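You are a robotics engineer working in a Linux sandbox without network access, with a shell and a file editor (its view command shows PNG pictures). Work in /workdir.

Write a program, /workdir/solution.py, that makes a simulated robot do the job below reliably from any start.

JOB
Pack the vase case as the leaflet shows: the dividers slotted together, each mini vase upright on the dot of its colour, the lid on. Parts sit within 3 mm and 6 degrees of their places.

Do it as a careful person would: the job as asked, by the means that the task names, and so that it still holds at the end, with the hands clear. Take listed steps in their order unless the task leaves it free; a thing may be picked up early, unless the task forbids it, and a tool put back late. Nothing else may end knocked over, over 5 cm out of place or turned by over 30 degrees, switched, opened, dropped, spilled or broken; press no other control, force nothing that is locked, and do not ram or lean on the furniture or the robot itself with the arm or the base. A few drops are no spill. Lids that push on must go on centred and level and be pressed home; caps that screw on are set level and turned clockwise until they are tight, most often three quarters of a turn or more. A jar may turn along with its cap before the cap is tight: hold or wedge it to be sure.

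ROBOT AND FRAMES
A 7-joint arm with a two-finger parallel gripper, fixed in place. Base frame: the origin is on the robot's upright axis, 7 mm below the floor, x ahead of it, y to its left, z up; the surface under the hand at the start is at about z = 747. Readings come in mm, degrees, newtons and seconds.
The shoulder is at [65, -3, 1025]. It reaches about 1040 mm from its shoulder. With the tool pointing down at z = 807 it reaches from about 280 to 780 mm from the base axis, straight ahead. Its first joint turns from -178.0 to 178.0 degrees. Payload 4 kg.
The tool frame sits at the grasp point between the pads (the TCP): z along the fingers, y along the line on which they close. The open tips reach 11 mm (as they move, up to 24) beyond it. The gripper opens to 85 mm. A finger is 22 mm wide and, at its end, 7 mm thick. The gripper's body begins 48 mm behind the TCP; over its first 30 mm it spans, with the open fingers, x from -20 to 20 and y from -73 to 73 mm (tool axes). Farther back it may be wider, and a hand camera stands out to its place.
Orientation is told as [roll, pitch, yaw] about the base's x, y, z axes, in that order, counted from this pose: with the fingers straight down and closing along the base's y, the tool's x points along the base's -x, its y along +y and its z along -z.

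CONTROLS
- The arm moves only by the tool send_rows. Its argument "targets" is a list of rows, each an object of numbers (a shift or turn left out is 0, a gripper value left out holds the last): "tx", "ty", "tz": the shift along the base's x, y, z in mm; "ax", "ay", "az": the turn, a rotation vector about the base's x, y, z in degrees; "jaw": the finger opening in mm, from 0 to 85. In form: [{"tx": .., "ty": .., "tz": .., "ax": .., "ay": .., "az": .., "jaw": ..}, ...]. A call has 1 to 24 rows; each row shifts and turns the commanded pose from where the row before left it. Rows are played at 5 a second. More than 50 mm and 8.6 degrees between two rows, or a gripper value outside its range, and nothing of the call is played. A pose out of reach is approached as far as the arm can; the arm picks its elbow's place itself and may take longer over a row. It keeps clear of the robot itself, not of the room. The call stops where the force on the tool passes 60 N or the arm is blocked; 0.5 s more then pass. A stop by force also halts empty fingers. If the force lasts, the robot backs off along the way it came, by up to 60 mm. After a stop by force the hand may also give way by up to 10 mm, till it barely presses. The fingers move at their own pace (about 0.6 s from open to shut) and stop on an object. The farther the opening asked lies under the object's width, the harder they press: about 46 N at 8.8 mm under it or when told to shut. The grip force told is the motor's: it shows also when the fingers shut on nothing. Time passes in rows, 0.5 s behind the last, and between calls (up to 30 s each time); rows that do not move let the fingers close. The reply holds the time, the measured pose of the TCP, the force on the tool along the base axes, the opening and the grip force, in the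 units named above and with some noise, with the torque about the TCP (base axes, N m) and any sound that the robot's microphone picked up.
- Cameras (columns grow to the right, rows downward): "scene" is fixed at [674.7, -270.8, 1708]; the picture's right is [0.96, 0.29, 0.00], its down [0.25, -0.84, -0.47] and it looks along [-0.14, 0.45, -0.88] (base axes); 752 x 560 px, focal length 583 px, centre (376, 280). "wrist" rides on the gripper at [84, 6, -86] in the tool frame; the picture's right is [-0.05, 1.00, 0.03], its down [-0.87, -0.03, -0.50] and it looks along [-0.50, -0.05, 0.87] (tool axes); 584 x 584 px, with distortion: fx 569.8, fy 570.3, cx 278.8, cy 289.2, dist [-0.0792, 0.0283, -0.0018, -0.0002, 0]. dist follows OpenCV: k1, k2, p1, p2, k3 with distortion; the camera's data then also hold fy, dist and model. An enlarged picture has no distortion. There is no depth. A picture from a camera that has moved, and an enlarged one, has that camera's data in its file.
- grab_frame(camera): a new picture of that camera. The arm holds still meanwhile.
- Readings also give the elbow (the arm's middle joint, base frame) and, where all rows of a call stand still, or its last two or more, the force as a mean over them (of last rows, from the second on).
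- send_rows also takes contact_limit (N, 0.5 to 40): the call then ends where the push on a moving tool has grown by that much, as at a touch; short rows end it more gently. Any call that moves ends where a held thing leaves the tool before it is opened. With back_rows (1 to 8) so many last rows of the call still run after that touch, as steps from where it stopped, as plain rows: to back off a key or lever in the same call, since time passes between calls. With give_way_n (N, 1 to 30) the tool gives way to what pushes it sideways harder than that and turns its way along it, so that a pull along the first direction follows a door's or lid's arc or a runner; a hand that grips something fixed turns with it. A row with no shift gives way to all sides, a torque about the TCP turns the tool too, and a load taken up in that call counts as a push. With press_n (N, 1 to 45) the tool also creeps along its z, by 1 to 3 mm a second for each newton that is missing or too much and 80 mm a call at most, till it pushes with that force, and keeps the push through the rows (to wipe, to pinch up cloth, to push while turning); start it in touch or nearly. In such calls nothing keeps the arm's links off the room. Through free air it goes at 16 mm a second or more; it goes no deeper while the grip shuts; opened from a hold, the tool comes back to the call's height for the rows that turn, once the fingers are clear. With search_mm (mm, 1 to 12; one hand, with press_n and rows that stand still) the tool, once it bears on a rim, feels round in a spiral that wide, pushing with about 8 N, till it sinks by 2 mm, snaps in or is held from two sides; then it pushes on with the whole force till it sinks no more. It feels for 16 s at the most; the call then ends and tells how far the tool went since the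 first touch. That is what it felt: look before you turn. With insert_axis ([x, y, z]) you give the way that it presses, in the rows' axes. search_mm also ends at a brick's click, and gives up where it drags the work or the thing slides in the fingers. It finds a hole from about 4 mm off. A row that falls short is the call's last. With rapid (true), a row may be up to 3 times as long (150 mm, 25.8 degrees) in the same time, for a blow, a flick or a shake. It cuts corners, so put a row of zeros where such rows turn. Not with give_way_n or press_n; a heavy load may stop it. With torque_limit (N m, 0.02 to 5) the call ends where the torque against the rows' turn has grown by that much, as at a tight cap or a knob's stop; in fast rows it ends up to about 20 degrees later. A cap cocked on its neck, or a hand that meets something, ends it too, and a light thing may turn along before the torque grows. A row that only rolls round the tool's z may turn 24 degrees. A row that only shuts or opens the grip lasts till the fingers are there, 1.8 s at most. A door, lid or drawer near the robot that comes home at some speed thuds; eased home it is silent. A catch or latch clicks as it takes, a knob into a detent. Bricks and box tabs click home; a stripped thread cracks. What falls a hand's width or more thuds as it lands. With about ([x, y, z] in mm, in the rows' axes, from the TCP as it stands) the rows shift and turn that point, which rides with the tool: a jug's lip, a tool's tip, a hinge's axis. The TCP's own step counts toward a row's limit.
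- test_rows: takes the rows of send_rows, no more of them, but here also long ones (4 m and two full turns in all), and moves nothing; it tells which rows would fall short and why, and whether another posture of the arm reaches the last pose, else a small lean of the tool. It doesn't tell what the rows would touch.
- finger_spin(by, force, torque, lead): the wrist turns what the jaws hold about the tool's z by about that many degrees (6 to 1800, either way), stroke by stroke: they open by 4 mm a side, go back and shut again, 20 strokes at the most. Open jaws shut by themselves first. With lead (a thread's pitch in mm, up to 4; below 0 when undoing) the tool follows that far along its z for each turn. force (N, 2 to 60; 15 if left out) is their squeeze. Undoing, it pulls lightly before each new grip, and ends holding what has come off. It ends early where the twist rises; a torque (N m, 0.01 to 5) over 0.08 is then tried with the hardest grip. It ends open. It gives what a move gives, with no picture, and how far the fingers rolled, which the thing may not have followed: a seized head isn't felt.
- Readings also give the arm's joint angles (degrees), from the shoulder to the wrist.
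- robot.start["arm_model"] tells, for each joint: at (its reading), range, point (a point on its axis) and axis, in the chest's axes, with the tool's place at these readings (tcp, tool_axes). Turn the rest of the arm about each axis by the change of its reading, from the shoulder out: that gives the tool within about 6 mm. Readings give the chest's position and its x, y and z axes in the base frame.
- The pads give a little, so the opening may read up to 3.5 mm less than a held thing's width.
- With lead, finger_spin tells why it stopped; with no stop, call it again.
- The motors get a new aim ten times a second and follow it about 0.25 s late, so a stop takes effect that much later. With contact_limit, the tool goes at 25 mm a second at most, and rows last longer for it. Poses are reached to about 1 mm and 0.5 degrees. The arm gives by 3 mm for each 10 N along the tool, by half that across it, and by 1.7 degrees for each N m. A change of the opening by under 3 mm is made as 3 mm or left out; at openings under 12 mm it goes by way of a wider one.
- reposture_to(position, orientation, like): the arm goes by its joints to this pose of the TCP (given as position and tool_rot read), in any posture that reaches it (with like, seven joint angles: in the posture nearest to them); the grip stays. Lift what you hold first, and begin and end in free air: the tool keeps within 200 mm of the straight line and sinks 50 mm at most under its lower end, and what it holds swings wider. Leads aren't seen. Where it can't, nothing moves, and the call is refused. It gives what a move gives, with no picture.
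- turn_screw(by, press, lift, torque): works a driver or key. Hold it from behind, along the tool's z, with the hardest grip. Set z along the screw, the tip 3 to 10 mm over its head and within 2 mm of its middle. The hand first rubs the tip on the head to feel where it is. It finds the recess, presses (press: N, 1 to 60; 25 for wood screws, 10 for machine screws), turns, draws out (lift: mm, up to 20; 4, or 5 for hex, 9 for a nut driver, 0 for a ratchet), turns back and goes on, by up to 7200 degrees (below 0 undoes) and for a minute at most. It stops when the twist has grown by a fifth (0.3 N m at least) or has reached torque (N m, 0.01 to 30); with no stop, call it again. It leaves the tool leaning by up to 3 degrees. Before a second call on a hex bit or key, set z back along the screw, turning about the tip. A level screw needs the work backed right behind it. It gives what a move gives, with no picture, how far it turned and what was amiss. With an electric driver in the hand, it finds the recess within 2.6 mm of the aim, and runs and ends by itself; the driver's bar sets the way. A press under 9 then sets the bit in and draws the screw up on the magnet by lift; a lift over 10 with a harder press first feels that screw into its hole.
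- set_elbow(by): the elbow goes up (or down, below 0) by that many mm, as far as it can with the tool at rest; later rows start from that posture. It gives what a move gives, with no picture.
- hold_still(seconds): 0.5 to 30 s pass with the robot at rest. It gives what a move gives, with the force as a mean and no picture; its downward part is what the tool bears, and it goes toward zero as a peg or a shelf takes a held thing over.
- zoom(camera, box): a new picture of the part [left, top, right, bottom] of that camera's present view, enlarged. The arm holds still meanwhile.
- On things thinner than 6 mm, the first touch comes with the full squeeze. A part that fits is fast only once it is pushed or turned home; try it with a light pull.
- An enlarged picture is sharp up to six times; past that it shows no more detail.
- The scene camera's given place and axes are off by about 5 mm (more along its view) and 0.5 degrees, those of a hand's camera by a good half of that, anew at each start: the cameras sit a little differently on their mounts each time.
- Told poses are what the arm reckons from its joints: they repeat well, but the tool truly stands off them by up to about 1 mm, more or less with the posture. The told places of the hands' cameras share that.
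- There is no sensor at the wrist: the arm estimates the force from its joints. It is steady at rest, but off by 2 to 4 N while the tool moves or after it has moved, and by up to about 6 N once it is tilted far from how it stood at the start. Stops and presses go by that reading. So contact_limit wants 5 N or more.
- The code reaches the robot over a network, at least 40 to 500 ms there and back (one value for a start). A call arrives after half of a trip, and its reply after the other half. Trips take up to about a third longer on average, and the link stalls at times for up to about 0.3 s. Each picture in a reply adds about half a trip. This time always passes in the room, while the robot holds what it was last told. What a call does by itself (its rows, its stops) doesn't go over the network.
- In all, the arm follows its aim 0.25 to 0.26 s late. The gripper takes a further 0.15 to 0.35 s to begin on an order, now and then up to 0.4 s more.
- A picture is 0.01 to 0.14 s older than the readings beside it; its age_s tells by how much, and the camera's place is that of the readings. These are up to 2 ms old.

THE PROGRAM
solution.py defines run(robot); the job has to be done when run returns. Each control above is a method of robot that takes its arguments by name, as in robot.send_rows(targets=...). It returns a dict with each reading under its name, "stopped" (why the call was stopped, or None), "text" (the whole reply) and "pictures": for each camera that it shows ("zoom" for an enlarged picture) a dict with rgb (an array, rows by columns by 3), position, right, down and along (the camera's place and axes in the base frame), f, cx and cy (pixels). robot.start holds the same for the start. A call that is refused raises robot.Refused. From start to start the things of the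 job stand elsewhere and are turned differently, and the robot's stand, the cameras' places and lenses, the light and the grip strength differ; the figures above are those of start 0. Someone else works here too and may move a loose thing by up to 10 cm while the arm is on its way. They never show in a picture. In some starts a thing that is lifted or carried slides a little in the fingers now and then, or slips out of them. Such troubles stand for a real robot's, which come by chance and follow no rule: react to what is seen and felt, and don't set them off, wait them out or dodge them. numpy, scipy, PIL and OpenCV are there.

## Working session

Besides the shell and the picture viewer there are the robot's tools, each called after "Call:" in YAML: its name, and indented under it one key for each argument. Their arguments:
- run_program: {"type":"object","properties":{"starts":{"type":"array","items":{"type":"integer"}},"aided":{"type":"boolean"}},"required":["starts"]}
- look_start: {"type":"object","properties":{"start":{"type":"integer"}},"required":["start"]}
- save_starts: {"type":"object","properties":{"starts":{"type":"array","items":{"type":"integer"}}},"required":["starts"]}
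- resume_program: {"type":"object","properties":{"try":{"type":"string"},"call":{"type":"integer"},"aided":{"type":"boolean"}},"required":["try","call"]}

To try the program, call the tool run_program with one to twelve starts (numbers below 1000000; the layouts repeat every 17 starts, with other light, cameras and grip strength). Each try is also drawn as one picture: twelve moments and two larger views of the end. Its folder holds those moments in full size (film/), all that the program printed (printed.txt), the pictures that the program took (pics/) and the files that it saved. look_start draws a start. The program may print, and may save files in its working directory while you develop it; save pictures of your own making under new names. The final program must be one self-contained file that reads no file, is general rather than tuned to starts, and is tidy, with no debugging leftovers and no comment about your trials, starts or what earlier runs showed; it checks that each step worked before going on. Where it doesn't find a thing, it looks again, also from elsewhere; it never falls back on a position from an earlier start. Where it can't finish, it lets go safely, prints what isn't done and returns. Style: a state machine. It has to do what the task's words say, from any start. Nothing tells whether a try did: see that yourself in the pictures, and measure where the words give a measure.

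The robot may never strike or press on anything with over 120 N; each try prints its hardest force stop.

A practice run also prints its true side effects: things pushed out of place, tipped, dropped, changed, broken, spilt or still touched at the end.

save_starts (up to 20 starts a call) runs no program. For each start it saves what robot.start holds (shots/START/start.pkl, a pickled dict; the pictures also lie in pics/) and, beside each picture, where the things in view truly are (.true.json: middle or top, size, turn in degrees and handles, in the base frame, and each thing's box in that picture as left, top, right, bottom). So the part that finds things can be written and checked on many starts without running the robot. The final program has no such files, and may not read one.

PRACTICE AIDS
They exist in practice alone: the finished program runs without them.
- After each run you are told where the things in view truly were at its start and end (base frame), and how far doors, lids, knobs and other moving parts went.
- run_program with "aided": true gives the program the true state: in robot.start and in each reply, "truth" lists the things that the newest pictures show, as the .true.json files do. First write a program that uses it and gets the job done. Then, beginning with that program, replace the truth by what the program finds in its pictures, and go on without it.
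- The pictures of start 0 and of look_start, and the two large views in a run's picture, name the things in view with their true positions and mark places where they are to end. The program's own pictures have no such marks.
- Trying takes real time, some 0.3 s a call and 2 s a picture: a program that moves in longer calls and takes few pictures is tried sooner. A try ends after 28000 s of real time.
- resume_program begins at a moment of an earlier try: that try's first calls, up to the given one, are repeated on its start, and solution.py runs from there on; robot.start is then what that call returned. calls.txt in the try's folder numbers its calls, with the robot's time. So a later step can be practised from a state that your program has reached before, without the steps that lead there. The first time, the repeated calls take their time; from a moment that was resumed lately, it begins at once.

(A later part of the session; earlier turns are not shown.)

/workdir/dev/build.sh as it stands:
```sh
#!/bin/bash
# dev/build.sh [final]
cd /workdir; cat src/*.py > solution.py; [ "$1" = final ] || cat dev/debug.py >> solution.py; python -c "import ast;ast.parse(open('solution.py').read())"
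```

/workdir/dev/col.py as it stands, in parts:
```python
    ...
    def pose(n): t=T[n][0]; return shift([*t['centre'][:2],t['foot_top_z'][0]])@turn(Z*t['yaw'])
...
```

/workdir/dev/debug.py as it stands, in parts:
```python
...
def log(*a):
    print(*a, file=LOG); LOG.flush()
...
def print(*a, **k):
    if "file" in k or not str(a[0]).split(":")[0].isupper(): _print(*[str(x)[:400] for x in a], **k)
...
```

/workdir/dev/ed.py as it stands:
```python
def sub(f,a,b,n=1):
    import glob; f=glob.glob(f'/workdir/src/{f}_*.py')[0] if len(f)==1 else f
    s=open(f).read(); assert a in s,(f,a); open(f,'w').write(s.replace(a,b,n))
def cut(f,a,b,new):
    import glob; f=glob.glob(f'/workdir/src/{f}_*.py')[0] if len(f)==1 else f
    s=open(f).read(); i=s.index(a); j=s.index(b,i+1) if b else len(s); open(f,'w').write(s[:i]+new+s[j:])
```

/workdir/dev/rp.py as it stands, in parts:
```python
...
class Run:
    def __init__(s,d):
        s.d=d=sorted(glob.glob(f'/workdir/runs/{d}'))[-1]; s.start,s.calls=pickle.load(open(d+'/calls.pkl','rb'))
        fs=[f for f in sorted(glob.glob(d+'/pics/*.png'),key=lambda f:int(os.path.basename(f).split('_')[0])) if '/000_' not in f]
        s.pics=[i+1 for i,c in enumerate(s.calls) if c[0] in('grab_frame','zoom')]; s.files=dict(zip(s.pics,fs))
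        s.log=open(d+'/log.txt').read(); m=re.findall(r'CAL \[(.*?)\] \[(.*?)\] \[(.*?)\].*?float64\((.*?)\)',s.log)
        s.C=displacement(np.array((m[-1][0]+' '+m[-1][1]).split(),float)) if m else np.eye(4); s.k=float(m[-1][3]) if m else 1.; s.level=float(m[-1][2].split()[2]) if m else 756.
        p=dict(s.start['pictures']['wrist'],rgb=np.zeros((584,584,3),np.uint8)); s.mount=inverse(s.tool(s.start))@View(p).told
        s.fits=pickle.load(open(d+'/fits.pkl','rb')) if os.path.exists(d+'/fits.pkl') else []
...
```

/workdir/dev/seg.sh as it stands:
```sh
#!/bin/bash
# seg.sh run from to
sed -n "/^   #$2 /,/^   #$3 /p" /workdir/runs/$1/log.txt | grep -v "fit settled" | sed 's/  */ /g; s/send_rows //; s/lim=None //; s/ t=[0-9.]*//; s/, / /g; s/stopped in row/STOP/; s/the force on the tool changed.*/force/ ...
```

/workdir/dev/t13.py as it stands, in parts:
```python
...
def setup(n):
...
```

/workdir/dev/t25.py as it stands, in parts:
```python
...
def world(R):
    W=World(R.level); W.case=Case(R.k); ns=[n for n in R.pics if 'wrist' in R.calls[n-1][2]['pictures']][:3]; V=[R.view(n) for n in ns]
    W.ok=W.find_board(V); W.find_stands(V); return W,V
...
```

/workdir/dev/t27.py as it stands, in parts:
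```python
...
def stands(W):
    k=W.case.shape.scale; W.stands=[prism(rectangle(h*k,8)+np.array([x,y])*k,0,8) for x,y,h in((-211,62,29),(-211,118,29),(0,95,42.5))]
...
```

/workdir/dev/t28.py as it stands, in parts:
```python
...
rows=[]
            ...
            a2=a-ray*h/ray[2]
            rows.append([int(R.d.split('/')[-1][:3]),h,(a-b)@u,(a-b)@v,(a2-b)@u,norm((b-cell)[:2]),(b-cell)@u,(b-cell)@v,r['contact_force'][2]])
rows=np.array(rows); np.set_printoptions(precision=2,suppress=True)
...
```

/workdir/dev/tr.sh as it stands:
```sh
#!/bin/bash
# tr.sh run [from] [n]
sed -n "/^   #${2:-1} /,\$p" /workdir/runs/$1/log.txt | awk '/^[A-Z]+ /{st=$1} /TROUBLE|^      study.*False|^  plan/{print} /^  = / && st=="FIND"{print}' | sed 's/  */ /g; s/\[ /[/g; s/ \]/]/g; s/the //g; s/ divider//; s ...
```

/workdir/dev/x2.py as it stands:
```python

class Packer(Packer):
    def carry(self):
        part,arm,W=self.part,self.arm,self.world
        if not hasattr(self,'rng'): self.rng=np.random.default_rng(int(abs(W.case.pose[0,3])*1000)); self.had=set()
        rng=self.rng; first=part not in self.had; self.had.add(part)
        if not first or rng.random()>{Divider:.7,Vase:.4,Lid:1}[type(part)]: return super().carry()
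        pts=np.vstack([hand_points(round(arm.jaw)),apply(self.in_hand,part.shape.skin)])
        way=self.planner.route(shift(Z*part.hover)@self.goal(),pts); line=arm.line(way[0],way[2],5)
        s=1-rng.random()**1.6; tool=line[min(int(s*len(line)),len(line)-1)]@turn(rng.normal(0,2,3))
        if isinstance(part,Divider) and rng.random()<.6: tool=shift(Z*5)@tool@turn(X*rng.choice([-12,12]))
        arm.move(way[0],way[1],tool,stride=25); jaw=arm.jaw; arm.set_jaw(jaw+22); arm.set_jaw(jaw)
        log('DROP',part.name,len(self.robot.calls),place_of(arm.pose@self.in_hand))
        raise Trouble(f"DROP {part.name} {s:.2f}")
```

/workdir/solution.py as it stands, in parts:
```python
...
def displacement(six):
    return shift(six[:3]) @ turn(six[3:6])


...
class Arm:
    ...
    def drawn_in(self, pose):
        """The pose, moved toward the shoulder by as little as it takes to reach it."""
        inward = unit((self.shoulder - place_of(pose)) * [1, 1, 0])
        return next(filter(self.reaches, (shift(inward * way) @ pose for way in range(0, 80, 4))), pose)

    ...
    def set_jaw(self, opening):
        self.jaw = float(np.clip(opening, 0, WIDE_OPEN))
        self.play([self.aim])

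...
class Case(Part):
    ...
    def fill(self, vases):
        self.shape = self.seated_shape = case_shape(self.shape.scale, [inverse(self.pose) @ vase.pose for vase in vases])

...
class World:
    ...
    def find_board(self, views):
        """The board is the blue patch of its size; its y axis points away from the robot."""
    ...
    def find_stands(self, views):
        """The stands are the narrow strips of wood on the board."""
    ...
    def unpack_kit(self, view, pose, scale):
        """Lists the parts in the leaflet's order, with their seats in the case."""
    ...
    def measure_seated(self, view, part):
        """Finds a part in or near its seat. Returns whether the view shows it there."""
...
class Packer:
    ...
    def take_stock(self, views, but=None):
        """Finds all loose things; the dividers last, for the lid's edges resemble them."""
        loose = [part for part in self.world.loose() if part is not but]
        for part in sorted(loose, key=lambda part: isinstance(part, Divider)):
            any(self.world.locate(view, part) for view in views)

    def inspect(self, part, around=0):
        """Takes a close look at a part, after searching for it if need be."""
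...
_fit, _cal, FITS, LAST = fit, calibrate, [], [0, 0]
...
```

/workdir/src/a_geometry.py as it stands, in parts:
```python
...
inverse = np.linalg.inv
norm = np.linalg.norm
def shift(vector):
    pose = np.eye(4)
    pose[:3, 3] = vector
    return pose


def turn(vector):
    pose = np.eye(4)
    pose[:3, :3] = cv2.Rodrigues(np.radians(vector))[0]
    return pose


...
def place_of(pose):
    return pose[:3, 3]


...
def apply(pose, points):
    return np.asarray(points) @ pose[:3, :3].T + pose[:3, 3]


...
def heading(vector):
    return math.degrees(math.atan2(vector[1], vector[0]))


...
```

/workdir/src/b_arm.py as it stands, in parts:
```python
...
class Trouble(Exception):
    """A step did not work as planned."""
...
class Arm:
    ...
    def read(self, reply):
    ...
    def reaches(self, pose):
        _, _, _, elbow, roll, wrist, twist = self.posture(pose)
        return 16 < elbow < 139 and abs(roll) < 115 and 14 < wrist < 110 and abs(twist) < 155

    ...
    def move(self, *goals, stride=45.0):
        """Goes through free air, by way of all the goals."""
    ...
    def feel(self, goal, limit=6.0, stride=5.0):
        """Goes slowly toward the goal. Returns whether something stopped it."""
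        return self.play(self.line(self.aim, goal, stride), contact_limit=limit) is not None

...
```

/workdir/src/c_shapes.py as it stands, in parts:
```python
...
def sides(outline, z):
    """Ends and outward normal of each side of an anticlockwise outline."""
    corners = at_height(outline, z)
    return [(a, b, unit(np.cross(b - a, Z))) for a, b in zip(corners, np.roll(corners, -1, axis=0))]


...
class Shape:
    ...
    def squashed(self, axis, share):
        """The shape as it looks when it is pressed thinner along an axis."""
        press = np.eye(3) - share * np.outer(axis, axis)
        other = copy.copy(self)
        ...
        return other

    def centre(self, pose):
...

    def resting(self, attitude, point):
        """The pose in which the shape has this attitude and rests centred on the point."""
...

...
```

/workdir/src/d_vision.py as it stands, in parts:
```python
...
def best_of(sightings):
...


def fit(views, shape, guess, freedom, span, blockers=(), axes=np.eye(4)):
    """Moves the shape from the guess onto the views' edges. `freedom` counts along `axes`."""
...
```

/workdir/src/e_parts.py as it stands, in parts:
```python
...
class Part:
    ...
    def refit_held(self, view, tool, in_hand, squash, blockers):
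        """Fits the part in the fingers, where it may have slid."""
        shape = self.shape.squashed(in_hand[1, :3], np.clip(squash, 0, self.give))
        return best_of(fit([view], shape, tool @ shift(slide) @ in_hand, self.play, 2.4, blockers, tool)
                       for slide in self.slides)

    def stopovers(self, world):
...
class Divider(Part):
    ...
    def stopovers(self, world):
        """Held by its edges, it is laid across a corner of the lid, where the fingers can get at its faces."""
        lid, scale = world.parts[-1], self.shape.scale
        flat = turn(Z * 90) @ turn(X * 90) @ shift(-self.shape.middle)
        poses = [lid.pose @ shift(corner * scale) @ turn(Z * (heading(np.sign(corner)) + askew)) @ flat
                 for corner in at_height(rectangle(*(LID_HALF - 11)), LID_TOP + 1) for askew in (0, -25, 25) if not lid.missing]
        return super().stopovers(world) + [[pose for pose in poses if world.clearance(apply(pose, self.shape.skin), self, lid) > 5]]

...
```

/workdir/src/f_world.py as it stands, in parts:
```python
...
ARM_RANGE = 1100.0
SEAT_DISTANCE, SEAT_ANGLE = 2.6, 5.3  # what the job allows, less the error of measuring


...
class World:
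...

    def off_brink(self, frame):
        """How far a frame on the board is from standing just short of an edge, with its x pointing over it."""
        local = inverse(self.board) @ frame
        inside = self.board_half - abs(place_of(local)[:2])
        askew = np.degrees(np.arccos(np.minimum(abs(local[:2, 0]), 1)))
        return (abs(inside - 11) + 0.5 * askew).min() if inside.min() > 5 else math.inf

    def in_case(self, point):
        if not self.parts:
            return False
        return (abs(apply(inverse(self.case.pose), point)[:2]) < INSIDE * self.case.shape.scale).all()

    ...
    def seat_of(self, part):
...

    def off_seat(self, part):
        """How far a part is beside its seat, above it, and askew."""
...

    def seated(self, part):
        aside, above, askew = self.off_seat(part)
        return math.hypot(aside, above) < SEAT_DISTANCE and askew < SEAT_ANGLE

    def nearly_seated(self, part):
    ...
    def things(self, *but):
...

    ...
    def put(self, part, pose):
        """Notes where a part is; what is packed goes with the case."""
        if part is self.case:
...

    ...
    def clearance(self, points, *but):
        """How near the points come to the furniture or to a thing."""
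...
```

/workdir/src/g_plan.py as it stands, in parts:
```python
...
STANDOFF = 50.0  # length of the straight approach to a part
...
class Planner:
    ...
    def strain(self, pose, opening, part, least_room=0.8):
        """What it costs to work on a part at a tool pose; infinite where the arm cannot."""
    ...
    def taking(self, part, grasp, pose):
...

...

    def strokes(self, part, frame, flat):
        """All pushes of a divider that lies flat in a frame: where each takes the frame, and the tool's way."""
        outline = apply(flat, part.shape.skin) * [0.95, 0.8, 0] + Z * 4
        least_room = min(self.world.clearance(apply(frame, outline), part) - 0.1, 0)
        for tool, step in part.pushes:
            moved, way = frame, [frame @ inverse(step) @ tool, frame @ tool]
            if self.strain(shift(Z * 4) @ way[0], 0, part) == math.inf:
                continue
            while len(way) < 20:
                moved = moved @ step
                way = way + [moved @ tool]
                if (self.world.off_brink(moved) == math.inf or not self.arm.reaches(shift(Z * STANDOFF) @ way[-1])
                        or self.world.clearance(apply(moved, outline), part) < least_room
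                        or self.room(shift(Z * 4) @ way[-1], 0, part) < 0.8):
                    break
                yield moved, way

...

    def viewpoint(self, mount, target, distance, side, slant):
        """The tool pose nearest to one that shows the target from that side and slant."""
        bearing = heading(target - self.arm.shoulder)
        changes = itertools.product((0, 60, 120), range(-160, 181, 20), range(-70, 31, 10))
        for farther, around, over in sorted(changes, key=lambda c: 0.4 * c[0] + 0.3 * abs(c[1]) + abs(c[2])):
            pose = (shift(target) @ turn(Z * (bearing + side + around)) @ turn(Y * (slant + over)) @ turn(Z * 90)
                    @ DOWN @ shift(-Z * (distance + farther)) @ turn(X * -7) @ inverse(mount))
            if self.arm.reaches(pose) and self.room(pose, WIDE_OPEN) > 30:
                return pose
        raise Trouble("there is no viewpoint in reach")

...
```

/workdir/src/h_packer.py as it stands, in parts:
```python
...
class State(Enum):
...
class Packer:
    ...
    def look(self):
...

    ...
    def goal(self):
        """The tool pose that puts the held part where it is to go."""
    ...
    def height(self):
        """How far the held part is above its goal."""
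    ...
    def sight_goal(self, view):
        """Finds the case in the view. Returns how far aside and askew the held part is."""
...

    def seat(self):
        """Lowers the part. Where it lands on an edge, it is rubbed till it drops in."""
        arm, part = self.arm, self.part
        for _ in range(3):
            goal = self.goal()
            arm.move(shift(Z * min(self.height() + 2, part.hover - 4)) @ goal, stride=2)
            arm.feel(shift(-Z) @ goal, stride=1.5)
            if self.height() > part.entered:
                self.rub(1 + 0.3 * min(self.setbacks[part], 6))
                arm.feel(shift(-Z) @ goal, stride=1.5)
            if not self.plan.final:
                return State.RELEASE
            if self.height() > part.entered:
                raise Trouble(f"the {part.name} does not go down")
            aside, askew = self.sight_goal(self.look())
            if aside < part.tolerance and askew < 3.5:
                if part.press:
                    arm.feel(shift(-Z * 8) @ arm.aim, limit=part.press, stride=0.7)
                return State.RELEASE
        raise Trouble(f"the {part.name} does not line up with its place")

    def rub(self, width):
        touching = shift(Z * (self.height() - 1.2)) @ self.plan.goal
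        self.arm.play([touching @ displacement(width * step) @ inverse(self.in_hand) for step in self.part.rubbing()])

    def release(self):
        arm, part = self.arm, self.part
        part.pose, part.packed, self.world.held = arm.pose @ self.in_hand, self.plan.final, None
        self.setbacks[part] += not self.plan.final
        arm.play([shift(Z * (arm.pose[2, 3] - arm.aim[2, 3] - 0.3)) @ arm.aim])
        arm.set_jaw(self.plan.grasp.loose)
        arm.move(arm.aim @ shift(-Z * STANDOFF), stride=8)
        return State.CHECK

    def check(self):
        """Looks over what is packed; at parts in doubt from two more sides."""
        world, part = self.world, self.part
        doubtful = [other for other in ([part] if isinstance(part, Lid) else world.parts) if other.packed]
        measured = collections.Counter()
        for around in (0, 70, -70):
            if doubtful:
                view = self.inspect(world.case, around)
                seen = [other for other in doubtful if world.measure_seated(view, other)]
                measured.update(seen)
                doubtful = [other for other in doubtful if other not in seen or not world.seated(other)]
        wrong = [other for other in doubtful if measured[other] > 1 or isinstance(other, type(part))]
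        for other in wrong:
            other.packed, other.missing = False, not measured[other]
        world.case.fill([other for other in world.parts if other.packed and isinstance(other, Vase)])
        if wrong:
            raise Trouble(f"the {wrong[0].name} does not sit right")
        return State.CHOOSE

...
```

```bash
cd /workdir/dev && sed -i "s/,r\['contact_force'\]\[2\]\])/,r['contact_force'][2],apply(inverse(c[0])@f['guess'],up)[2]-27-FLOOR*R.k])/" t28.py && cat >> t28.py <<'E'
for q in rows[np.argsort(-abs(rows[:,4]))[:8]]: print(q)
print()
for q in rows[np.argsort(-abs(rows[:,5]))[:8]]: print(q)
print(np.histogram(rows[:,-1],np.arange(-1.6,1.7,.2))[0], np.polyfit(rows[:,-1],rows[:,-2],1))
E
python t28.py '011_ 013_ 021_ 022_ 027_' 2>&1 | tail -19; cd ..; dev/seg.sh 027_start13 136 147 170 | grep -v "^ *\(locate\|confirm\)"
```

```text
[-1.   0.2] [1.56 1.67 1.78 1.97 1.99 2.08 2.43 2.44 2.61 2.71 2.71 3.29]
[13.   -0.19  2.1   0.01  1.99  2.43 -2.25  0.92  1.4  -0.54]
[13.    0.21  1.73 -0.28  1.86  2.71 -2.65  0.57  0.1  -1.19]
[11.   -0.62  1.85 -0.23  1.48  2.71 -2.6  -0.77  5.   -0.48]
[22.    3.72 -3.93 -0.02 -1.43  3.29  3.25  0.47  1.4   3.29]
[27.    2.95 -3.44 -0.62 -1.31  2.44  2.43  0.24 -0.4   2.6 ]
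[27.    0.02  1.16  0.27  1.17  0.96 -0.9   0.34  5.4  -0.88]
[13.    1.39 -2.    0.5  -1.07  1.35  1.28  0.43  6.3   1.46]
[11.    1.13 -1.8  -0.47 -1.03  1.55  1.46  0.52 -1.    0.9 ]

[22.    3.72 -3.93 -0.02 -1.43  3.29  3.25  0.47  1.4   3.29]
[11.   -0.62  1.85 -0.23  1.48  2.71 -2.6  -0.77  5.   -0.48]
[13.    0.21  1.73 -0.28  1.86  2.71 -2.65  0.57  0.1  -1.19]
[27.    1.87 -2.07 -0.32 -0.59  2.61  2.49  0.79  1.1   2.31]
[27.    2.95 -3.44 -0.62 -1.31  2.44  2.43  0.24 -0.4   2.6 ]
[13.   -0.19  2.1   0.01  1.99  2.43 -2.25  0.92  1.4  -0.54]
[22.    2.69 -1.32 -0.48  0.44  2.08  1.8   1.04  0.9   3.22]
[22.    1.57 -1.1  -0.33 -0.07  1.99  1.82  0.79  1.9   1.92]
[ 0  1  1  4  1  5  2  4  2  8 10 18 13 16 10  6] [-0.68  2.96]
 #136 n=3 p=[309.3 379.9 875.3] r=[0.2 1.5 -141.5] F=[-1.2 1.2 2.3] w=42.0 6.5N 
 #137 n=24 lim=6.0 p=[309.1 379.9 838.8] r=[0.3 1.5 -141.5] F=[-0.9 0.3 1.9] w=42.0 6.9N 
 #138 n=16 lim=6.0 p=[309.2 380.2 817.7] r=[0.2 1.6 -141.5] F=[-0.3 1.1 5.2] w=42.4 7.6N 
 #139 pic 35
 load yellow est [ 2.57 -0.1 -2.22] [ 0.14 -0.37 0.02] sup 0.82 true [-0.05 -0.47 -0.59] 0 /1.4 
 #140 n=3 p=[307.0 378.5 818.7] r=[0.1 0.2 -140.9] F=[-1.1 0.2 -0.4] w=42.0 6.6N 
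 #141 n=4 lim=6.0 p=[307.0 378.7 817.7] r=[0.1 0.2 -141.0] F=[-1.1 0.1 0.5] w=42.0 7.1N STOP 4: force
 #142 pic 36
 load yellow est [ 3.83 -0.47 -3.11] [0.88 1.36 1.09] sup 0.84 true [-0.33 -0.36 -0.71] 0 /1.8 
 #143 n=1 p=[306.8 377.9 819.6] r=[1.0 -1.0 -139.9] F=[-1.5 1.9 0.2] w=42.0 6.8N 
 #144 n=4 lim=6.0 p=[307.6 378.4 817.3] r=[0.6 -1.3 -139.9] F=[-2.0 2.1 1.1] w=42.0 7.2N STOP 4: force
 #145 pic 37
 load yellow est [ 2.63 -0.54 -2.65] [1.17 1.39 0.5 ] sup 0.73 true [ 0.96 -0.76 -1.22] 0 /0.5 
 seated [-0.06 -0.39 1.87] [0.52 0.18 0.53]
RELEASE yellow vase cpu 24
 #146 n=1 p=[307.8 378.6 817.3] r=[0.6 -1.2 -139.9] F=[-2.1 2.0 2.7] w=42.0 7.2N 
 #147 n=1 p=[307.4 378.8 816.6] r=[0.6 -1.2 -139.9] F=[-1.6 1.9 0.8] w=50.0 0.1N 
```

```bash
cd /workdir/dev && cat > t29.py <<'E'
"""stats of the seat measurements"""
import re,glob,sys,numpy as np,collections
D=collections.defaultdict(list)
for p in sys.argv[1].split():
  for f in glob.glob(f'/workdir/runs/{p}*/log.txt'):
    seen=set()
    for m in re.finditer(r'sits (\w+) (\w+) (\S+) \[(.*?)\] \[(.*?)\]',open(f).read()):
        if m[1] in seen or float(m[3])<.35: continue
        seen.add(m[1]); k=m[1] if m[1] in('lid','long') else 'short' if m[1] in('first','second') else 'vase'
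        D[k].append((np.linalg.norm(np.array(m[4].split(),float)),np.linalg.norm(np.array(m[5].split(),float))))
np.set_printoptions(precision=1,suppress=True)
for k,v in D.items(): v=np.array(v); print(k,len(v),np.median(v,0),np.sort(v[:,0])[-7:],np.sort(v[:,1])[-5:])
E
python t29.py '011_ 013_ 021_ 022_ 027_'
```

```text
long 23 [0.2 0. ] [0.3 0.3 0.4 0.4 0.4 0.4 0.4] [0.1 0.1 0.1 0.2 0.2]
short 38 [0.3 0.2] [0.7 0.7 0.7 0.7 0.9 0.9 0.9] [0.4 0.4 0.4 0.5 0.6]
vase 85 [0.7 0.3] [1.9 2.  2.1 2.5 2.6 2.7 3.3] [1.  1.2 1.4 2.3 2.7]
lid 13 [0.7 0.1] [0.7 0.7 0.7 0.8 0.8 1.2 1.3] [0.1 0.1 0.1 0.2 0.3]
```

```bash
cd /workdir/dev && cp -r ../src /tmp/src_bak3 && python - <<'E'
from ed import *
sub('e','''        """Fits the part in the fingers, where it may have slid."""
        shape = self.shape.squashed(in_hand[1, :3], np.clip(squash, 0, self.give))
        return best_of(fit([view], shape, tool @ shift(slide) @ in_hand, self.play, 2.4, blockers, tool)
                       for slide in self.slides)
''','''        """Fits the part in the fingers, where it may have slid; the least slide that explains the view is believed."""
        shape = self.shape.squashed(in_hand[1, :3], np.clip(squash, 0, self.give))
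        sightings = [fit([view], shape, tool @ shift(slide) @ in_hand, self.play, 2.4, blockers, tool) for slide in self.slides]
        return sightings[np.argmin([sighting.error for sighting in sightings] + 0.01 * norm(self.slides, axis=1))]
''')
sub('f','''SEAT_DISTANCE, SEAT_ANGLE = 2.6, 5.3  # what the job allows, less the error of measuring
''','''SEAT_DISTANCE, SEAT_ANGLE = 2.7, 5.4  # what the job allows, less the error of measuring
''')
sub('f','''    def seated(self, part):
        aside, above, askew = self.off_seat(part)
        return math.hypot(aside, above) < SEAT_DISTANCE and askew < SEAT_ANGLE
''','''    def seated(self, part, share=1.0):
        """Whether a part is within that share of what its seat allows."""
        aside, above, askew = self.off_seat(part)
        return max(math.hypot(aside, above) / SEAT_DISTANCE, askew / SEAT_ANGLE) < share
''')
cut('h','    def seat(self):','    def rub(self, width):','''    def seat(self):
        """Lowers the part. Where it lands on an edge, it is rubbed till it drops in."""
        arm, part = self.arm, self.part
        for _ in range(3):
            arm.move(shift(Z * min(self.height() + 2, part.hover - 4)) @ self.goal(), stride=2)
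            self.lower()
            if self.height() > part.entered:
                self.rub(1 + 0.3 * min(self.setbacks[part], 6))
                self.lower()
            if not self.plan.final:
                return State.RELEASE
            view = self.look()
            if self.height() > part.entered:
                raise Trouble(f"the {part.name} does not go down")
            if isinstance(part, Vase):
                self.stand_load(view)
            aside, askew = self.sight_goal(view)
            if aside < part.tolerance and askew < 3.5:
                if part.press:
                    arm.feel(shift(-Z * 8) @ arm.aim, limit=part.press, stride=0.7)
                return State.RELEASE
        raise Trouble(f"the {part.name} does not line up with its place")

    def lower(self):
        """Goes down to the goal, and a little beyond, till the arm gives under the part."""
        arm = self.arm
        for depth in (1, 2.5, 4, 5.5):
            if arm.feel(shift(-Z * depth) @ self.goal(), stride=1.5) or arm.pose[2, 3] > arm.aim[2, 3] + 0.7:
                return

    def stand_load(self, view):
        """One view leaves open how far away the held part is, but now it is known to stand on its seat."""
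        ray = self.part.shape.centre(self.part.pose) - view.eye
        self.part.pose = shift(-ray * self.height() / ray[2]) @ self.part.pose
        self.in_hand = inverse(self.arm.pose) @ self.part.pose

''')
sub('h','''        """Looks over what is packed; at parts in doubt from two more sides."""''','''        """Looks over what is packed; at parts in doubt from two more sides. A part just put in must have some margin."""''')
sub('h','''        measured = collections.Counter()
''','''        measured, shares = collections.Counter(), {part: min(0.75 + 0.07 * self.setbacks[part], 1)}
''')
sub('h','not world.seated(other)]','not world.seated(other, shares.get(other, 1))]')
E
grep -n "seated(" ../src/*.py | cut -c1-150
```

```text
../src/f_world.py:128:    def seated(self, part, share=1.0):
../src/f_world.py:133:    def nearly_seated(self, part):
../src/f_world.py:225:    def measure_seated(self, view, part):
../src/g_plan.py:69:        if holds and self.world.nearly_seated(part):
../src/h_packer.py:179:        fallen = [part for part in loose if world.over_case(part) and not world.nearly_seated(part)]
../src/h_packer.py:191:        self.studied = self.study(part, places) or world.nearly_seated(part)
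../src/h_packer.py:227:        if world.nearly_seated(part):
../src/h_packer.py:372:                seen = [other for other in doubtful if world.measure_seated(view, other)]
../src/h_packer.py:374:                doubtful = [other for other in doubtful if other not in seen or not world.seated(other, shares.get(other, 1))]
```

```bash
cd /workdir/dev && cat > t30.py <<'E'
"""draw failing push cases: n k x y yaw"""
from t27 import *
def draw(n,k,x,y,yaw):
    P,ok=setup(n); W=P.world; pl=P.planner; stands(W)
    for p in W.parts[:k]: p.pose=W.seat_of(p); p.packed=True
    v=W.parts[k]; flat=v.shape.resting(turn(X*90),0*X); fr=W.board@shift([x,y,0])@turn(Z*yaw); fr[2,3]=W.level; W.put(v,fr@flat)
    im=np.full((380,600,3),255,np.uint8); px=lambda p:np.int32((apply(inverse(W.board),p)[...,:2]*[1,-1]+[430,190]).round())
    poly=lambda p,c,t=1:cv2.polylines(im,[cv2.convexHull(px(p))],True,c,t)
    poly(apply(W.board,W.fixed[0].corners),(200,100,0))
    for s in W.stands: poly(apply(W.board,s.corners),(0,120,200))
    for p in W.things(): poly(apply(p.pose,p.shape.corners),(0,0,255) if p is v else (0,0,0))
    for tool,step in v.pushes:
        t=shift(Z*4)@fr@inverse(step)@tool; ok=pl.strain(t,0,v)<math.inf
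        if P.arm.reaches(t): cv2.circle(im,tuple(map(int,px(place_of(t)))),3,(0,160,0) if ok else (0,0,255),-1)
    for moved,way in pl.strokes(v,fr,flat): cv2.circle(im,tuple(map(int,px(place_of(moved)))),1,(0,160,0),-1)
    cv2.putText(im,str(n),(5,20),0,.6,(0,0,0),1); return im
ims=[draw(*map(int,a.split(','))) for a in sys.argv[1:]]
while len(ims)%3: ims.append(ims[0]*0)
cv2.imwrite('/workdir/v/a.png',np.vstack([np.hstack(ims[i:i+3]) for i in range(0,len(ims),3)]))
E
python t30.py 2,2,-169,22,175 3,2,-165,-145,80 5,2,-171,74,84 7,2,-154,39,4 8,2,-92,-142,86 9,1,-147,27,142 12,1,-190,31,178 13,2,-138,65,67 15,2,-138,38,167
```

```text
(no output)
```

View /workdir/v/a.png

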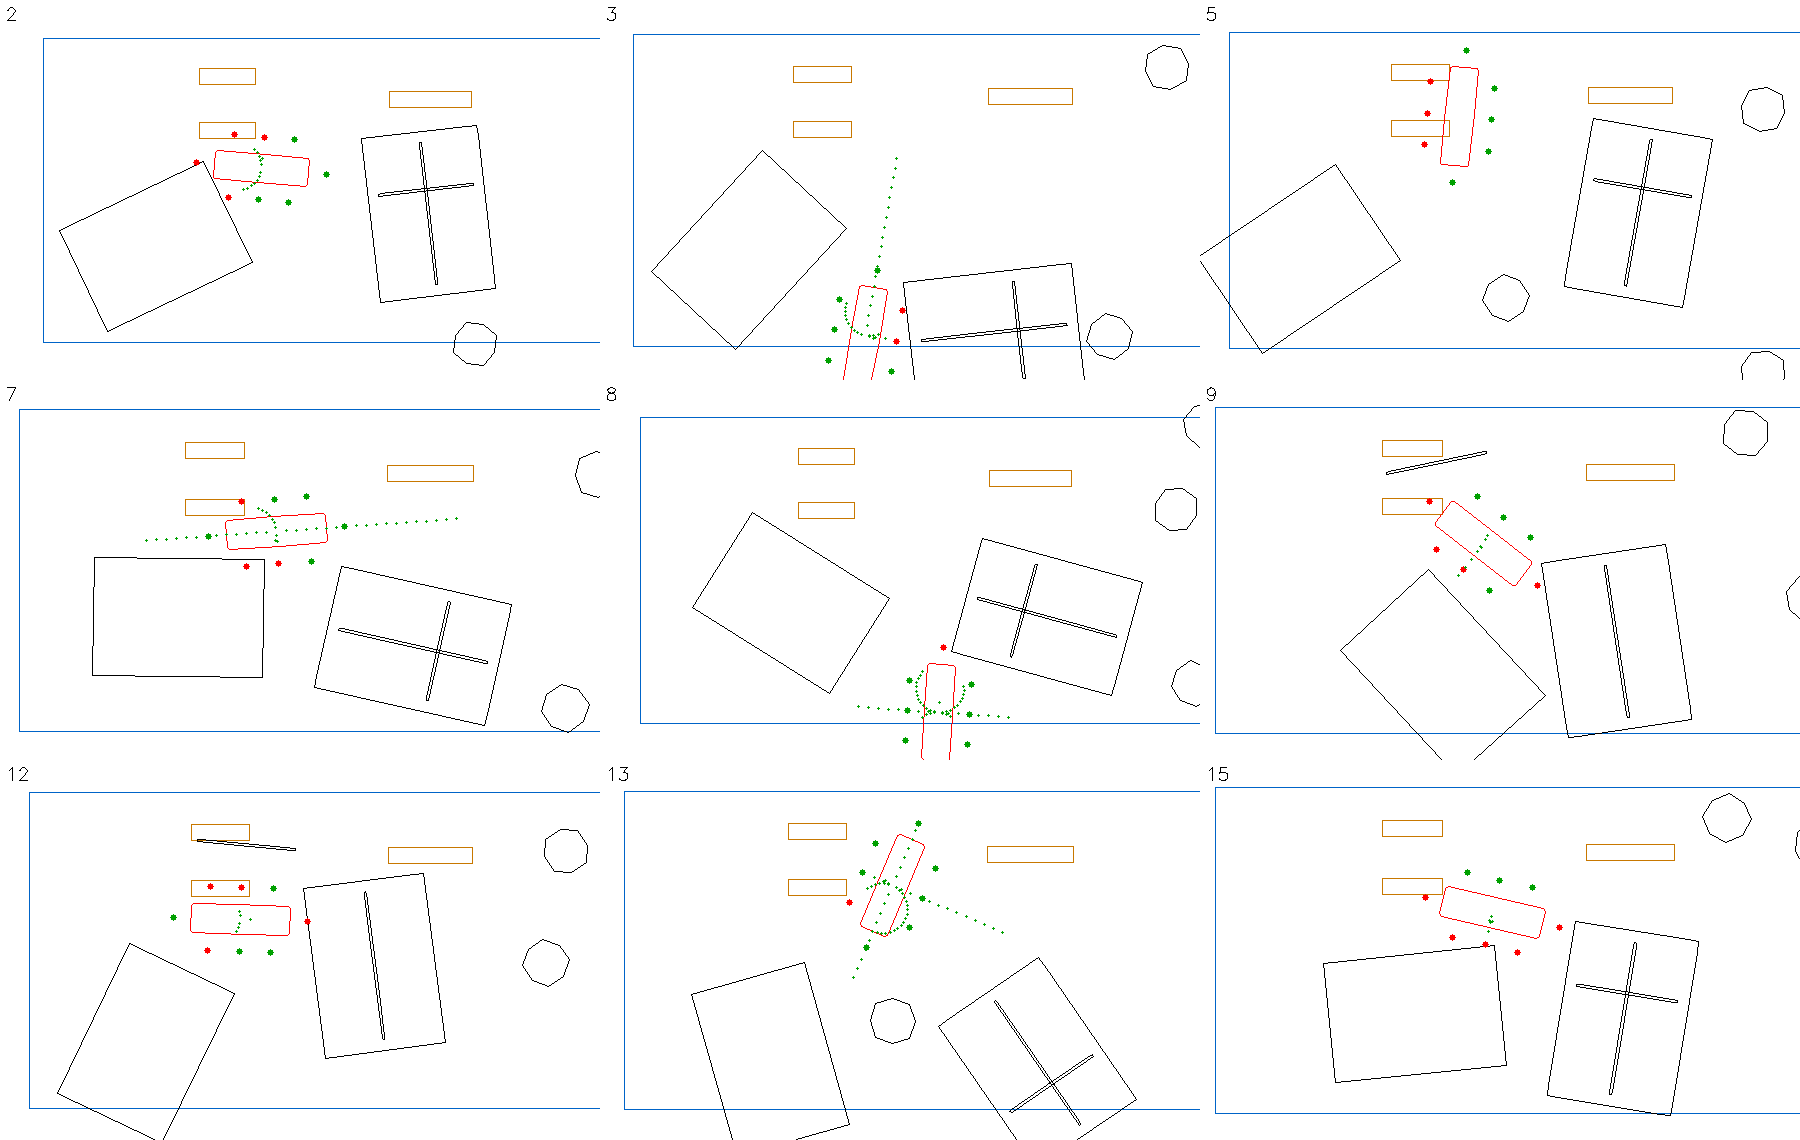

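```bash
cd /workdir && dev/build.sh && cat dev/x3.py | head -40 | cut -c1-200; cd dev; python - <<'E'
import json,glob,numpy as np
for n in range(17):
    T=json.load(open(f'../shots/{n}/pics/000_scene.true.json'))['things']
    b=[t for t in T if 'board' in t['name']]; l=[t for t in T if 'leaflet' in t['name']]
    if b and l:
        b,l=b[0],l[0]; a=np.radians(b['yaw']); d=np.array(l['centre'])-b['centre']
        print(n,[round(x) for x in(d[0]*np.cos(a)+d[1]*np.sin(a),-d[0]*np.sin(a)+d[1]*np.cos(a),d[2],l['yaw']-b['yaw'])],l['size'],end=' | ')
E
```

```text
def run(robot):
    arm=Arm(robot); O=open('o.txt','w')
    def truth():
        r=robot.grab_frame(camera="scene"); return [t for t in r['truth'] if 'divider' in t['name'] and t['tilt']>30][0]
    def rd(tag): _print(tag,f"z{arm.pose[2,3]-fingertip(arm.opening)-G:.1f} w{arm.opening} q{arm.squeeze} F{arm.force[2]:.0f}",end='|',file=O,flush=True)
    G=746.9; W=28.9
    def tool(p,yaw,w): return shift([p[0],p[1],G+fingertip(w)])@turn(Z*yaw)@DOWN
    for press,bank,x in [(0,0,20),(0,1.5,20),(0,-1.5,20)]:
        t=truth(); c=np.array(t['centre']); yaw=t['yaw']; T=tool(c-apply(turn(Z*yaw),X)*x,yaw,W); _print(press,bank,end=': ',file=O)
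        T=T@shift(Z*fingertip(W))@turn(X*bank)@shift(-Z*fingertip(W))
        arm.jaw=W+7; arm.move(shift(Z*20)@T); arm.move(T,stride=5); rd('set')
        for d in np.arange(1.2,-3,-.4):
            arm.set_jaw(W+d+5); arm.set_jaw(W+d); rd(f'{d:.1f}')
            if bank==0 and d<.5: robot.zoom(camera='wrist',box=[180,330,440,460])
        _print(file=O); arm.set_jaw(W+7); arm.move(shift(Z*60)@arm.aim)
4 [-89, 311, 124, -7] [420.0, 193.0, 265.0] | 14 [-54, 287, 125, 2] [420.0, 193.0, 265.0] | 
```

Call:
resume_program:
  try: "022_start131"
  call: 125
  aided: true

```text
start 131: the program crashed; ended at 293 s after 0 calls; force stops 0; side effects: none; picture: runs/028_start131/film.png
truly, at the start (base frame, mm): vase case middle [489.0, 387.0, 763.0], turned 49.0 degrees; long divider middle [615.0, 433.0, 761.0], turned 138.0 degrees; short divider middle [470.0, 549.0, 761.0], turned 140.0 degrees; short divider middle [494.0, 563.0, 761.0], turned 126.0 degrees; red mini vase middle [640.0, 108.0, 774.0], turned -79.0 degrees; orange mini vase middle [880.0, 124.0, 774.0], turned 79.0 degrees; yellow mini vase middle [825.0, 155.0, 774.0], turned 31.0 degrees; green mini vase middle [702.0, 320.0, 774.0], turned 57.0 degrees; blue mini vase middle [605.0, 261.0, 774.0], turned 4.0 degrees; purple mini vase middle [732.0, 67.0, 774.0], turned -109.0 degrees; clear case lid middle [279.0, 506.0, 778.0], turned 16.0 degrees; blue project board middle [549.0, 345.0, 746.0], turned -48.0 degrees
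truly, at the end (base frame, mm): vase case middle [489.0, 387.0, 763.0], turned 49.0 degrees; long divider middle [489.0, 388.0, 767.0], turned -131.0 degrees; short divider middle [480.0, 561.0, 748.0], turned 139.0 degrees; short divider middle [506.0, 407.0, 767.0], turned 139.0 degrees; red mini vase middle [640.0, 108.0, 774.0], turned -79.0 degrees; orange mini vase middle [880.0, 124.0, 774.0], turned 79.0 degrees; yellow mini vase middle [825.0, 155.0, 774.0], turned 31.0 degrees; green mini vase middle [702.0, 320.0, 774.0], turned 57.0 degrees; blue mini vase middle [605.0, 261.0, 774.0], turned 4.0 degrees; purple mini vase middle [732.0, 67.0, 774.0], turned -109.0 degrees; clear case lid middle [279.0, 506.0, 778.0], turned 16.0 degrees; blue project board middle [549.0, 345.0, 746.0], turned -48.0 degrees; vase case leaflet middle [769.0, 588.0, 871.0], turned -45.0 degrees
Traceback (most recent call last):
  File "solution.py", line 2053, in run
    spy = Spy(robot); P = Packer(spy); t0 = time.process_time(); globals()["PACKER"] = P
                          ~~~~~~^^^^^
  File "solution.py", line 1624, in __init__
    self.mount = inverse(self.arm.pose) @ View(robot.start["pictures"]["wrist"]).told
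                                               ~~~~~~~~~~~~~~~~~~~~~~~^^^^^^^^^
KeyError: 'wrist'
```

```bash
cd /workdir/dev && cat > res.py <<'E'
"""res.py RUN NPACKED [LAST]: appends a dev preamble that restores the calibration; stops once LAST parts are packed"""
import sys,re,glob,os
os.system('/workdir/dev/build.sh')
d=glob.glob('/workdir/runs/'+sys.argv[1])[0]; m=re.findall(r'CAL \[(.*?)\] \[(.*?)\] \[(.*?)\].*?float64\((.*?)\)',open(d+'/log.txt').read())[-1]
six=[float(x) for x in (m[0]+' '+m[1]).split()]; p=[float(x) for x in m[2].split()]; k=float(m[3]); N=int(sys.argv[2]); LAST=int(sys.argv[3]) if len(sys.argv)>3 else N+1
open('/workdir/solution.py','a').write(f'''

class Packer(Packer):
    def __init__(s, robot):
        robot.start = dict(robot.start, pictures=robot.grab_frame(camera="wrist")["pictures"])
        super().__init__(robot); s.correction = displacement(np.array({six})); s.world.level = {p[2]}; s.world.case = Case({k})
        log("CAL [{m[0]}] [{m[1]}] [{m[2]}] float64({k})")
        s.arm.jaw = s.arm.opening; s.arm.move(s.arm.drawn_in(shift(Z * 60) @ s.arm.aim)); s.arm.set_jaw(0); s.arm.set_jaw(0); s.arm.set_jaw(85)
    def calibrate(s):
        W = s.world; v = s.inspect(W.case); W.unpack_kit(v, W.case.pose, {k}); W.find_board(s.overview); W.find_stands(s.overview)
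        for p in W.parts[:{N}]: W.put(p, W.seat_of(p)); p.packed = True
        if {N} == 2 and not W.measure_seated(v, W.parts[1]):
            a, b = W.parts[1:3]; a.seat, b.seat = b.seat, a.seat; W.put(a, W.seat_of(a))
        W.case.fill([p for p in W.parts if p.packed and isinstance(p, Vase)]); s.take_stock(s.overview)
        p = W.parts[{N}]; s.setbacks[p] = 1
        if p.missing:
            T = [t for t in s.robot.grab_frame(camera="scene")["truth"] if (p.name.split() + [""])[-3 if p.name != "lid" else 0] in t["name"]]
            if T: p.pose = shift(max(T, key=lambda t: t["tilt"])["centre"])
        return State.CHOOSE
    def choose(s):
        return State.DONE if sum(p.packed for p in s.world.parts) >= {LAST} else super().choose()
''')
E
python res.py 022_start131 2 && python -c "import ast;ast.parse(open('/workdir/solution.py').read())"
```

```text
(no output)
```

Call:
resume_program:
  try: "022_start131"
  call: 125
  aided: true

```text
start 131: the program ran to its end; ended at 2341 s after 987 calls; force stops 0; side effects: none; picture: runs/029_start131/film.png
truly, at the start (base frame, mm): vase case middle [489.0, 387.0, 763.0], turned 49.0 degrees; long divider middle [615.0, 433.0, 761.0], turned 138.0 degrees; short divider middle [470.0, 549.0, 761.0], turned 140.0 degrees; short divider middle [494.0, 563.0, 761.0], turned 126.0 degrees; red mini vase middle [640.0, 108.0, 774.0], turned -79.0 degrees; orange mini vase middle [880.0, 124.0, 774.0], turned 79.0 degrees; yellow mini vase middle [825.0, 155.0, 774.0], turned 31.0 degrees; green mini vase middle [702.0, 320.0, 774.0], turned 57.0 degrees; blue mini vase middle [605.0, 261.0, 774.0], turned 4.0 degrees; purple mini vase middle [732.0, 67.0, 774.0], turned -109.0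 degrees; clear case lid middle [279.0, 506.0, 778.0], turned 16.0 degrees; blue project board middle [549.0, 345.0, 746.0], turned -48.0 degrees
truly, at the end (base frame, mm): vase case middle [489.0, 387.0, 763.0], turned 49.0 degrees; long divider middle [489.0, 388.0, 767.0], turned -131.0 degrees; short divider middle [361.0, 480.0, 793.0], turned 36.0 degrees; short divider middle [506.0, 407.0, 767.0], turned 139.0 degrees; red mini vase middle [640.0, 108.0, 774.0], turned -79.0 degrees; orange mini vase middle [880.0, 124.0, 774.0], turned 79.0 degrees; yellow mini vase middle [825.0, 155.0, 774.0], turned 31.0 degrees; green mini vase middle [702.0, 320.0, 774.0], turned 57.0 degrees; blue mini vase middle [605.0, 261.0, 774.0], turned 4.0 degrees; purple mini vase middle [732.0, 67.0, 774.0], turned -109.0 degrees; clear case lid middle [279.0, 506.0, 778.0], turned 16.0 degrees; blue project board middle [549.0, 345.0, 746.0], turned -48.0 degrees; vase case leaflet middle [769.0, 588.0, 871.0], turned -45.0 degrees
Not done: second short divider, yellow vase, orange vase, red vase, purple vase, blue vase, green vase, lid
```

```bash
cd /workdir; dev/tr.sh 029_start131 1 34
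```

```text
 = second [470 549 747] ERR [0 -0 -0] yaw 0 lean 90/90
 = second [335 667 747] ERR [-0 0 -0] yaw 0 lean 90/90
 plan [-36 -19 14] pitch 90 w 28 bank 0 False [352 491 792]
 = second [352 492 793] ERR [0 -0 -0] yaw 0 lean 93/90
 plan [-41 -18 14] pitch 90 w 28 bank 0 False [352 491 792]
 = second [352 492 793] ERR [0 -0 -0] yaw 0 lean 92/90
 plan [-41 -18 14] pitch 90 w 28 bank 0 False [352 491 792]
 = second [352 492 793] ERR [0 0 -0] yaw -0 lean 93/90
 plan [41 18 14] pitch 90 w 28 bank 0 False [352 491 791]
 = second [352 491 793] ERR [0 -0 -0] yaw 0 lean 92/90
 plan [-41 -18 14] pitch 90 w 28 bank 0 False [352 491 791]
 = second [353 492 793] ERR [0 -0 -0] yaw 0 lean 92/90
 plan [41 18 14] pitch 90 w 28 bank 0 False [352 491 791]
 = second [353 491 793] ERR [0 0 -0] yaw 0 lean 93/90
 plan [41 18 14] pitch 90 w 28 bank 0 False [352 492 792]
 = second [351 492 793] ERR [0 0 -0] yaw 0 lean 92/90
 plan [41 18 14] pitch 90 w 28 bank 0 False [352 492 792]
 = second [353 492 793] ERR [0 -0 -0] yaw -0 lean 93/90
 plan [41 18 14] pitch 90 w 28 bank 0 False [352 492 792]
 = second [352 491 793] ERR [0 -0 -0] yaw -0 lean 93/90
 plan [-41 -18 14] pitch 90 w 28 bank 0 False [352 492 791]
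 = second [352 491 793] ERR [0 0 -0] yaw -0 lean 92/90
 plan [41 18 14] pitch 90 w 28 bank 0 False [352 492 791]
 = second [353 492 793] ERR [0 0 -0] yaw 0 lean 93/90
 plan [41 18 14] pitch 90 w 28 bank 0 False [352 492 791]
 = second [352 491 793] ERR [0 0 -0] yaw 0 lean 94/90
 plan [41 18 14] pitch 90 w 28 bank 0 False [352 492 792]
 = second [351 492 793] ERR [-0 0 -0] yaw -0 lean 93/90
 plan [-41 -18 14] pitch 90 w 28 bank 0 False [352 492 792]
 = second [352 492 793] ERR [0 0 -0] yaw 0 lean 91/90
 plan [41 18 14] pitch 90 w 28 bank 0 False [352 492 792]
 = second [352 491 793] ERR [0 -0 -0] yaw 0 lean 93/90
 plan [41 18 14] pitch 90 w 28 bank 0 False [352 492 791]
 = second [352 492 793] ERR [0 -0 -0] yaw 0 lean 93/90
```

```bash
cd /workdir/dev && python - <<'E'
from ed import *
sub('e','for askew in (0, -25, 25) if not lid.missing]','''
                 for askew in (-90, -65, -45, -20, 20, 45, 65, 90) if not lid.missing]''')
sub('e','LID_TOP + 1) \n','LID_TOP + 1)\n')
cut('f','    def off_brink(self, frame):','    def in_case(','''    def off_brink(self, frame):
        """How far a frame on the board is from standing just short of its front or a side, with its x pointing over the edge."""
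        local = inverse(self.board) @ frame
        x, y, _ = place_of(local)
        if (self.board_half - np.abs([x, y])).min() < 5:
            return math.inf
        askew = np.degrees(np.arccos(np.minimum(abs(local[:2, 0]), 1)))
        return (abs(self.board_half - [abs(x), -y] - 11) + 0.5 * askew).min()

''')
cut('g','    def strokes(self','    def viewpoint(','''    def stroke(self, part, frame, outline, tool, step):
        """Pushes a flat divider in thought. For each step: where its frame gets to, its room there, and the tool's way."""
        least_room = min(self.world.clearance(apply(frame, outline), part) - 0.1, 0)
        way = [frame @ inverse(step) @ tool, frame @ tool]
        if self.strain(shift(Z * 4) @ way[0], 0, part) == math.inf:
            return
        while len(way) < 18:
            frame = frame @ step
            way, room = way + [frame @ tool], self.world.clearance(apply(frame, outline), part)
            if (self.world.off_brink(frame) == math.inf or not self.arm.reaches(shift(Z * STANDOFF) @ way[-1])
                    or room < least_room or self.room(shift(Z * 4) @ way[-1], 0, part) < 0.8):
                return
            yield frame, room, way

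    def shove(self, part):
        """The tool's way for the first of a few pushes that bring an end of a fallen divider out over the board's edge."""
        flat = part.shape.resting(turn(X * 90), 0 * X)
        outline = apply(flat, part.shape.skin) * [0.95, 0.8, 0] + Z * 4
        frame = shift(part.shape.centre(part.pose) * [1, 1, 0] + Z * self.world.level) @ turn(Z * heading(part.pose[:3, 0]))
        queue, visited, order = [(0, 0, 0, frame, None)], set(), itertools.count(1)
        while queue and len(visited) < 400:
            _, _, spent, frame, first = heapq.heappop(queue)
            cell = tuple(np.r_[frame[:2, 3], heading(frame[:3, 0]) % 180] // 14)
            if first and self.world.off_brink(frame) < 12:
                if any(self.taking(part, grasp, frame @ flat) < math.inf for grasp in part.grasps):
                    return first
            if cell not in visited:
                visited.add(cell)
                for push in part.pushes:
                    for moved, room, way in self.stroke(part, frame, outline, *push):
                        cost = spent + 25 + len(way) + 3 * max(10 - room, 0)
                        heapq.heappush(queue, (cost + 1.5 * self.world.off_brink(moved), next(order), cost, moved, first or way))
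        raise Trouble(f"the {part.name} cannot be pushed to an edge")

''')
E
time python t27.py 0 | cut -c1-200
```

```text
0 sec -71,-21/32: P-90,-53/86(1) P-97,-147/86(1) w29>90(14) w2>0(0) OK
1 fir -138,11/0: P-136,-152/177(5) P-159,-127/97(5) P-152,-149/89(0) w29>90(15) w2>0(0) OK
2 sec -169,22/175: FAIL 2s
3 sec -108,-37/12: P-105,-51/39(2) P-183,-111/36(8) P-186,-104/11(4) P-211,-134/89(0) w29>90(12) w2>0(0) OK
4 sec -129,70/49: P-216,-29/34(2) P-143,-135/49(2) P-127,-140/81(1) w29>90(13) w2>0(0) OK
5 sec -115,84/158: P-170,-34/160(3) P-183,-50/114(3) P-210,-64/111(1) P-176,-147/106(1) w29>90(15) w2>0(0) OK
6 fir -103,29/116: P-43,-89/119(5) P-33,-105/114(1) P-30,-104/102(23) P-34,-81/109(8) P-39,-70/106(3) P-32,-70/87(3) P-35,-157/90(0) w29>90(14) w2>0(0) OK
7 sec -154,39/4: P-101,43/4(9) P-100,35/163(4) P53,-8/150(1) FAIL 0s
8 sec -119,89/21: P-95,29/16(1) P-76,13/85(1) P-73,11/76(0) P-103,-148/80(0) w28>90(12) w2>0(0) OK
9 fir -147,27/142: P-149,23/155(7) P-148,37/177(4) P-306,37/179(1) P-402,36/178(1) w30>90(15) w2>0(0) OK
10 sec -194,7/171: P-358,24/176(1) w28>90(10) w2>0(0) OK
11 lon -10,54/177: P-9,42/19(4) P-156,-19/24(1) P-112,-116/17(1) P-77,-144/77(1) w28>90(13) w2>0(0) OK
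12 fir -190,31/178: P-192,26/172(14) P-199,15/149(5) P-294,77/158(4) P-299,71/128(4) P-389,-4/114(1) P-397,-9/136(2) w29>90(16) w2>0(0) OK
13 sec -138,65/67: P-157,29/59(27) P-166,34/80(8) P-146,29/79(31) P-126,1/157(5) P-130,-3/162(6) P-282,41/170(1) P-391,62/172(0) w29>90(12) w2>0(0) OK
14 lon -30,54/9: P-184,26/18(3) P-192,22/18(1) P-168,-2/78(1) P-146,-6/84(1) P-164,-143/93(0) w29>90(13) w2>0(0) OK
15 sec -138,38/167: P-141,34/0(3) P-298,33/162(1) P-301,21/3(1) P-406,18/5(0) w30>90(14) w2>0(0) OK
16 fir -186,17/38: P-166,5/87(1) P-153,-36/123(1) P-165,-40/84(1) P-169,-152/86(0) w30>90(13) w2>0(0) OK
real	4m42.424s
user	7m29.106s
sys	0m0.485s
```

```bash
cd /workdir/dev && python res.py 022_start131 2 && echo "MAX_SETBACKS = 8" >> ../solution.py
```

```text
(no output)
```

Call:
resume_program:
  try: "022_start131"
  call: 125
  aided: true

```text
start 131: the program ran to its end; ended at 639 s after 132 calls; force stops 0; side effects: none; picture: runs/030_start131/film.png
truly, at the start (base frame, mm): vase case middle [489.0, 387.0, 763.0], turned 49.0 degrees; long divider middle [615.0, 433.0, 761.0], turned 138.0 degrees; short divider middle [470.0, 549.0, 761.0], turned 140.0 degrees; short divider middle [494.0, 563.0, 761.0], turned 126.0 degrees; red mini vase middle [640.0, 108.0, 774.0], turned -79.0 degrees; orange mini vase middle [880.0, 124.0, 774.0], turned 79.0 degrees; yellow mini vase middle [825.0, 155.0, 774.0], turned 31.0 degrees; green mini vase middle [702.0, 320.0, 774.0], turned 57.0 degrees; blue mini vase middle [605.0, 261.0, 774.0], turned 4.0 degrees; purple mini vase middle [732.0, 67.0, 774.0], turned -109.0 degrees; clear case lid middle [279.0, 506.0, 778.0], turned 16.0 degrees; blue project board middle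 [549.0, 345.0, 746.0], turned -48.0 degrees
truly, at the end (base frame, mm): vase case middle [487.0, 390.0, 763.0], turned 49.0 degrees; long divider middle [487.0, 390.0, 767.0], turned -131.0 degrees; short divider middle [471.0, 371.0, 767.0], turned -41.0 degrees; short divider middle [504.0, 409.0, 767.0], turned 139.0 degrees; red mini vase middle [640.0, 108.0, 774.0], turned -79.0 degrees; orange mini vase middle [880.0, 124.0, 774.0], turned 79.0 degrees; yellow mini vase middle [825.0, 155.0, 774.0], turned 31.0 degrees; green mini vase middle [702.0, 320.0, 774.0], turned 57.0 degrees; blue mini vase middle [605.0, 261.0, 774.0], turned 4.0 degrees; purple mini vase middle [732.0, 67.0, 774.0], turned -109.0 degrees; clear case lid middle [279.0, 506.0, 778.0], turned 16.0 degrees; blue project board middle [549.0, 345.0, 746.0], turned -48.0 degrees; vase case leaflet middle [769.0, 588.0, 871.0], turned -45.0 degrees
```

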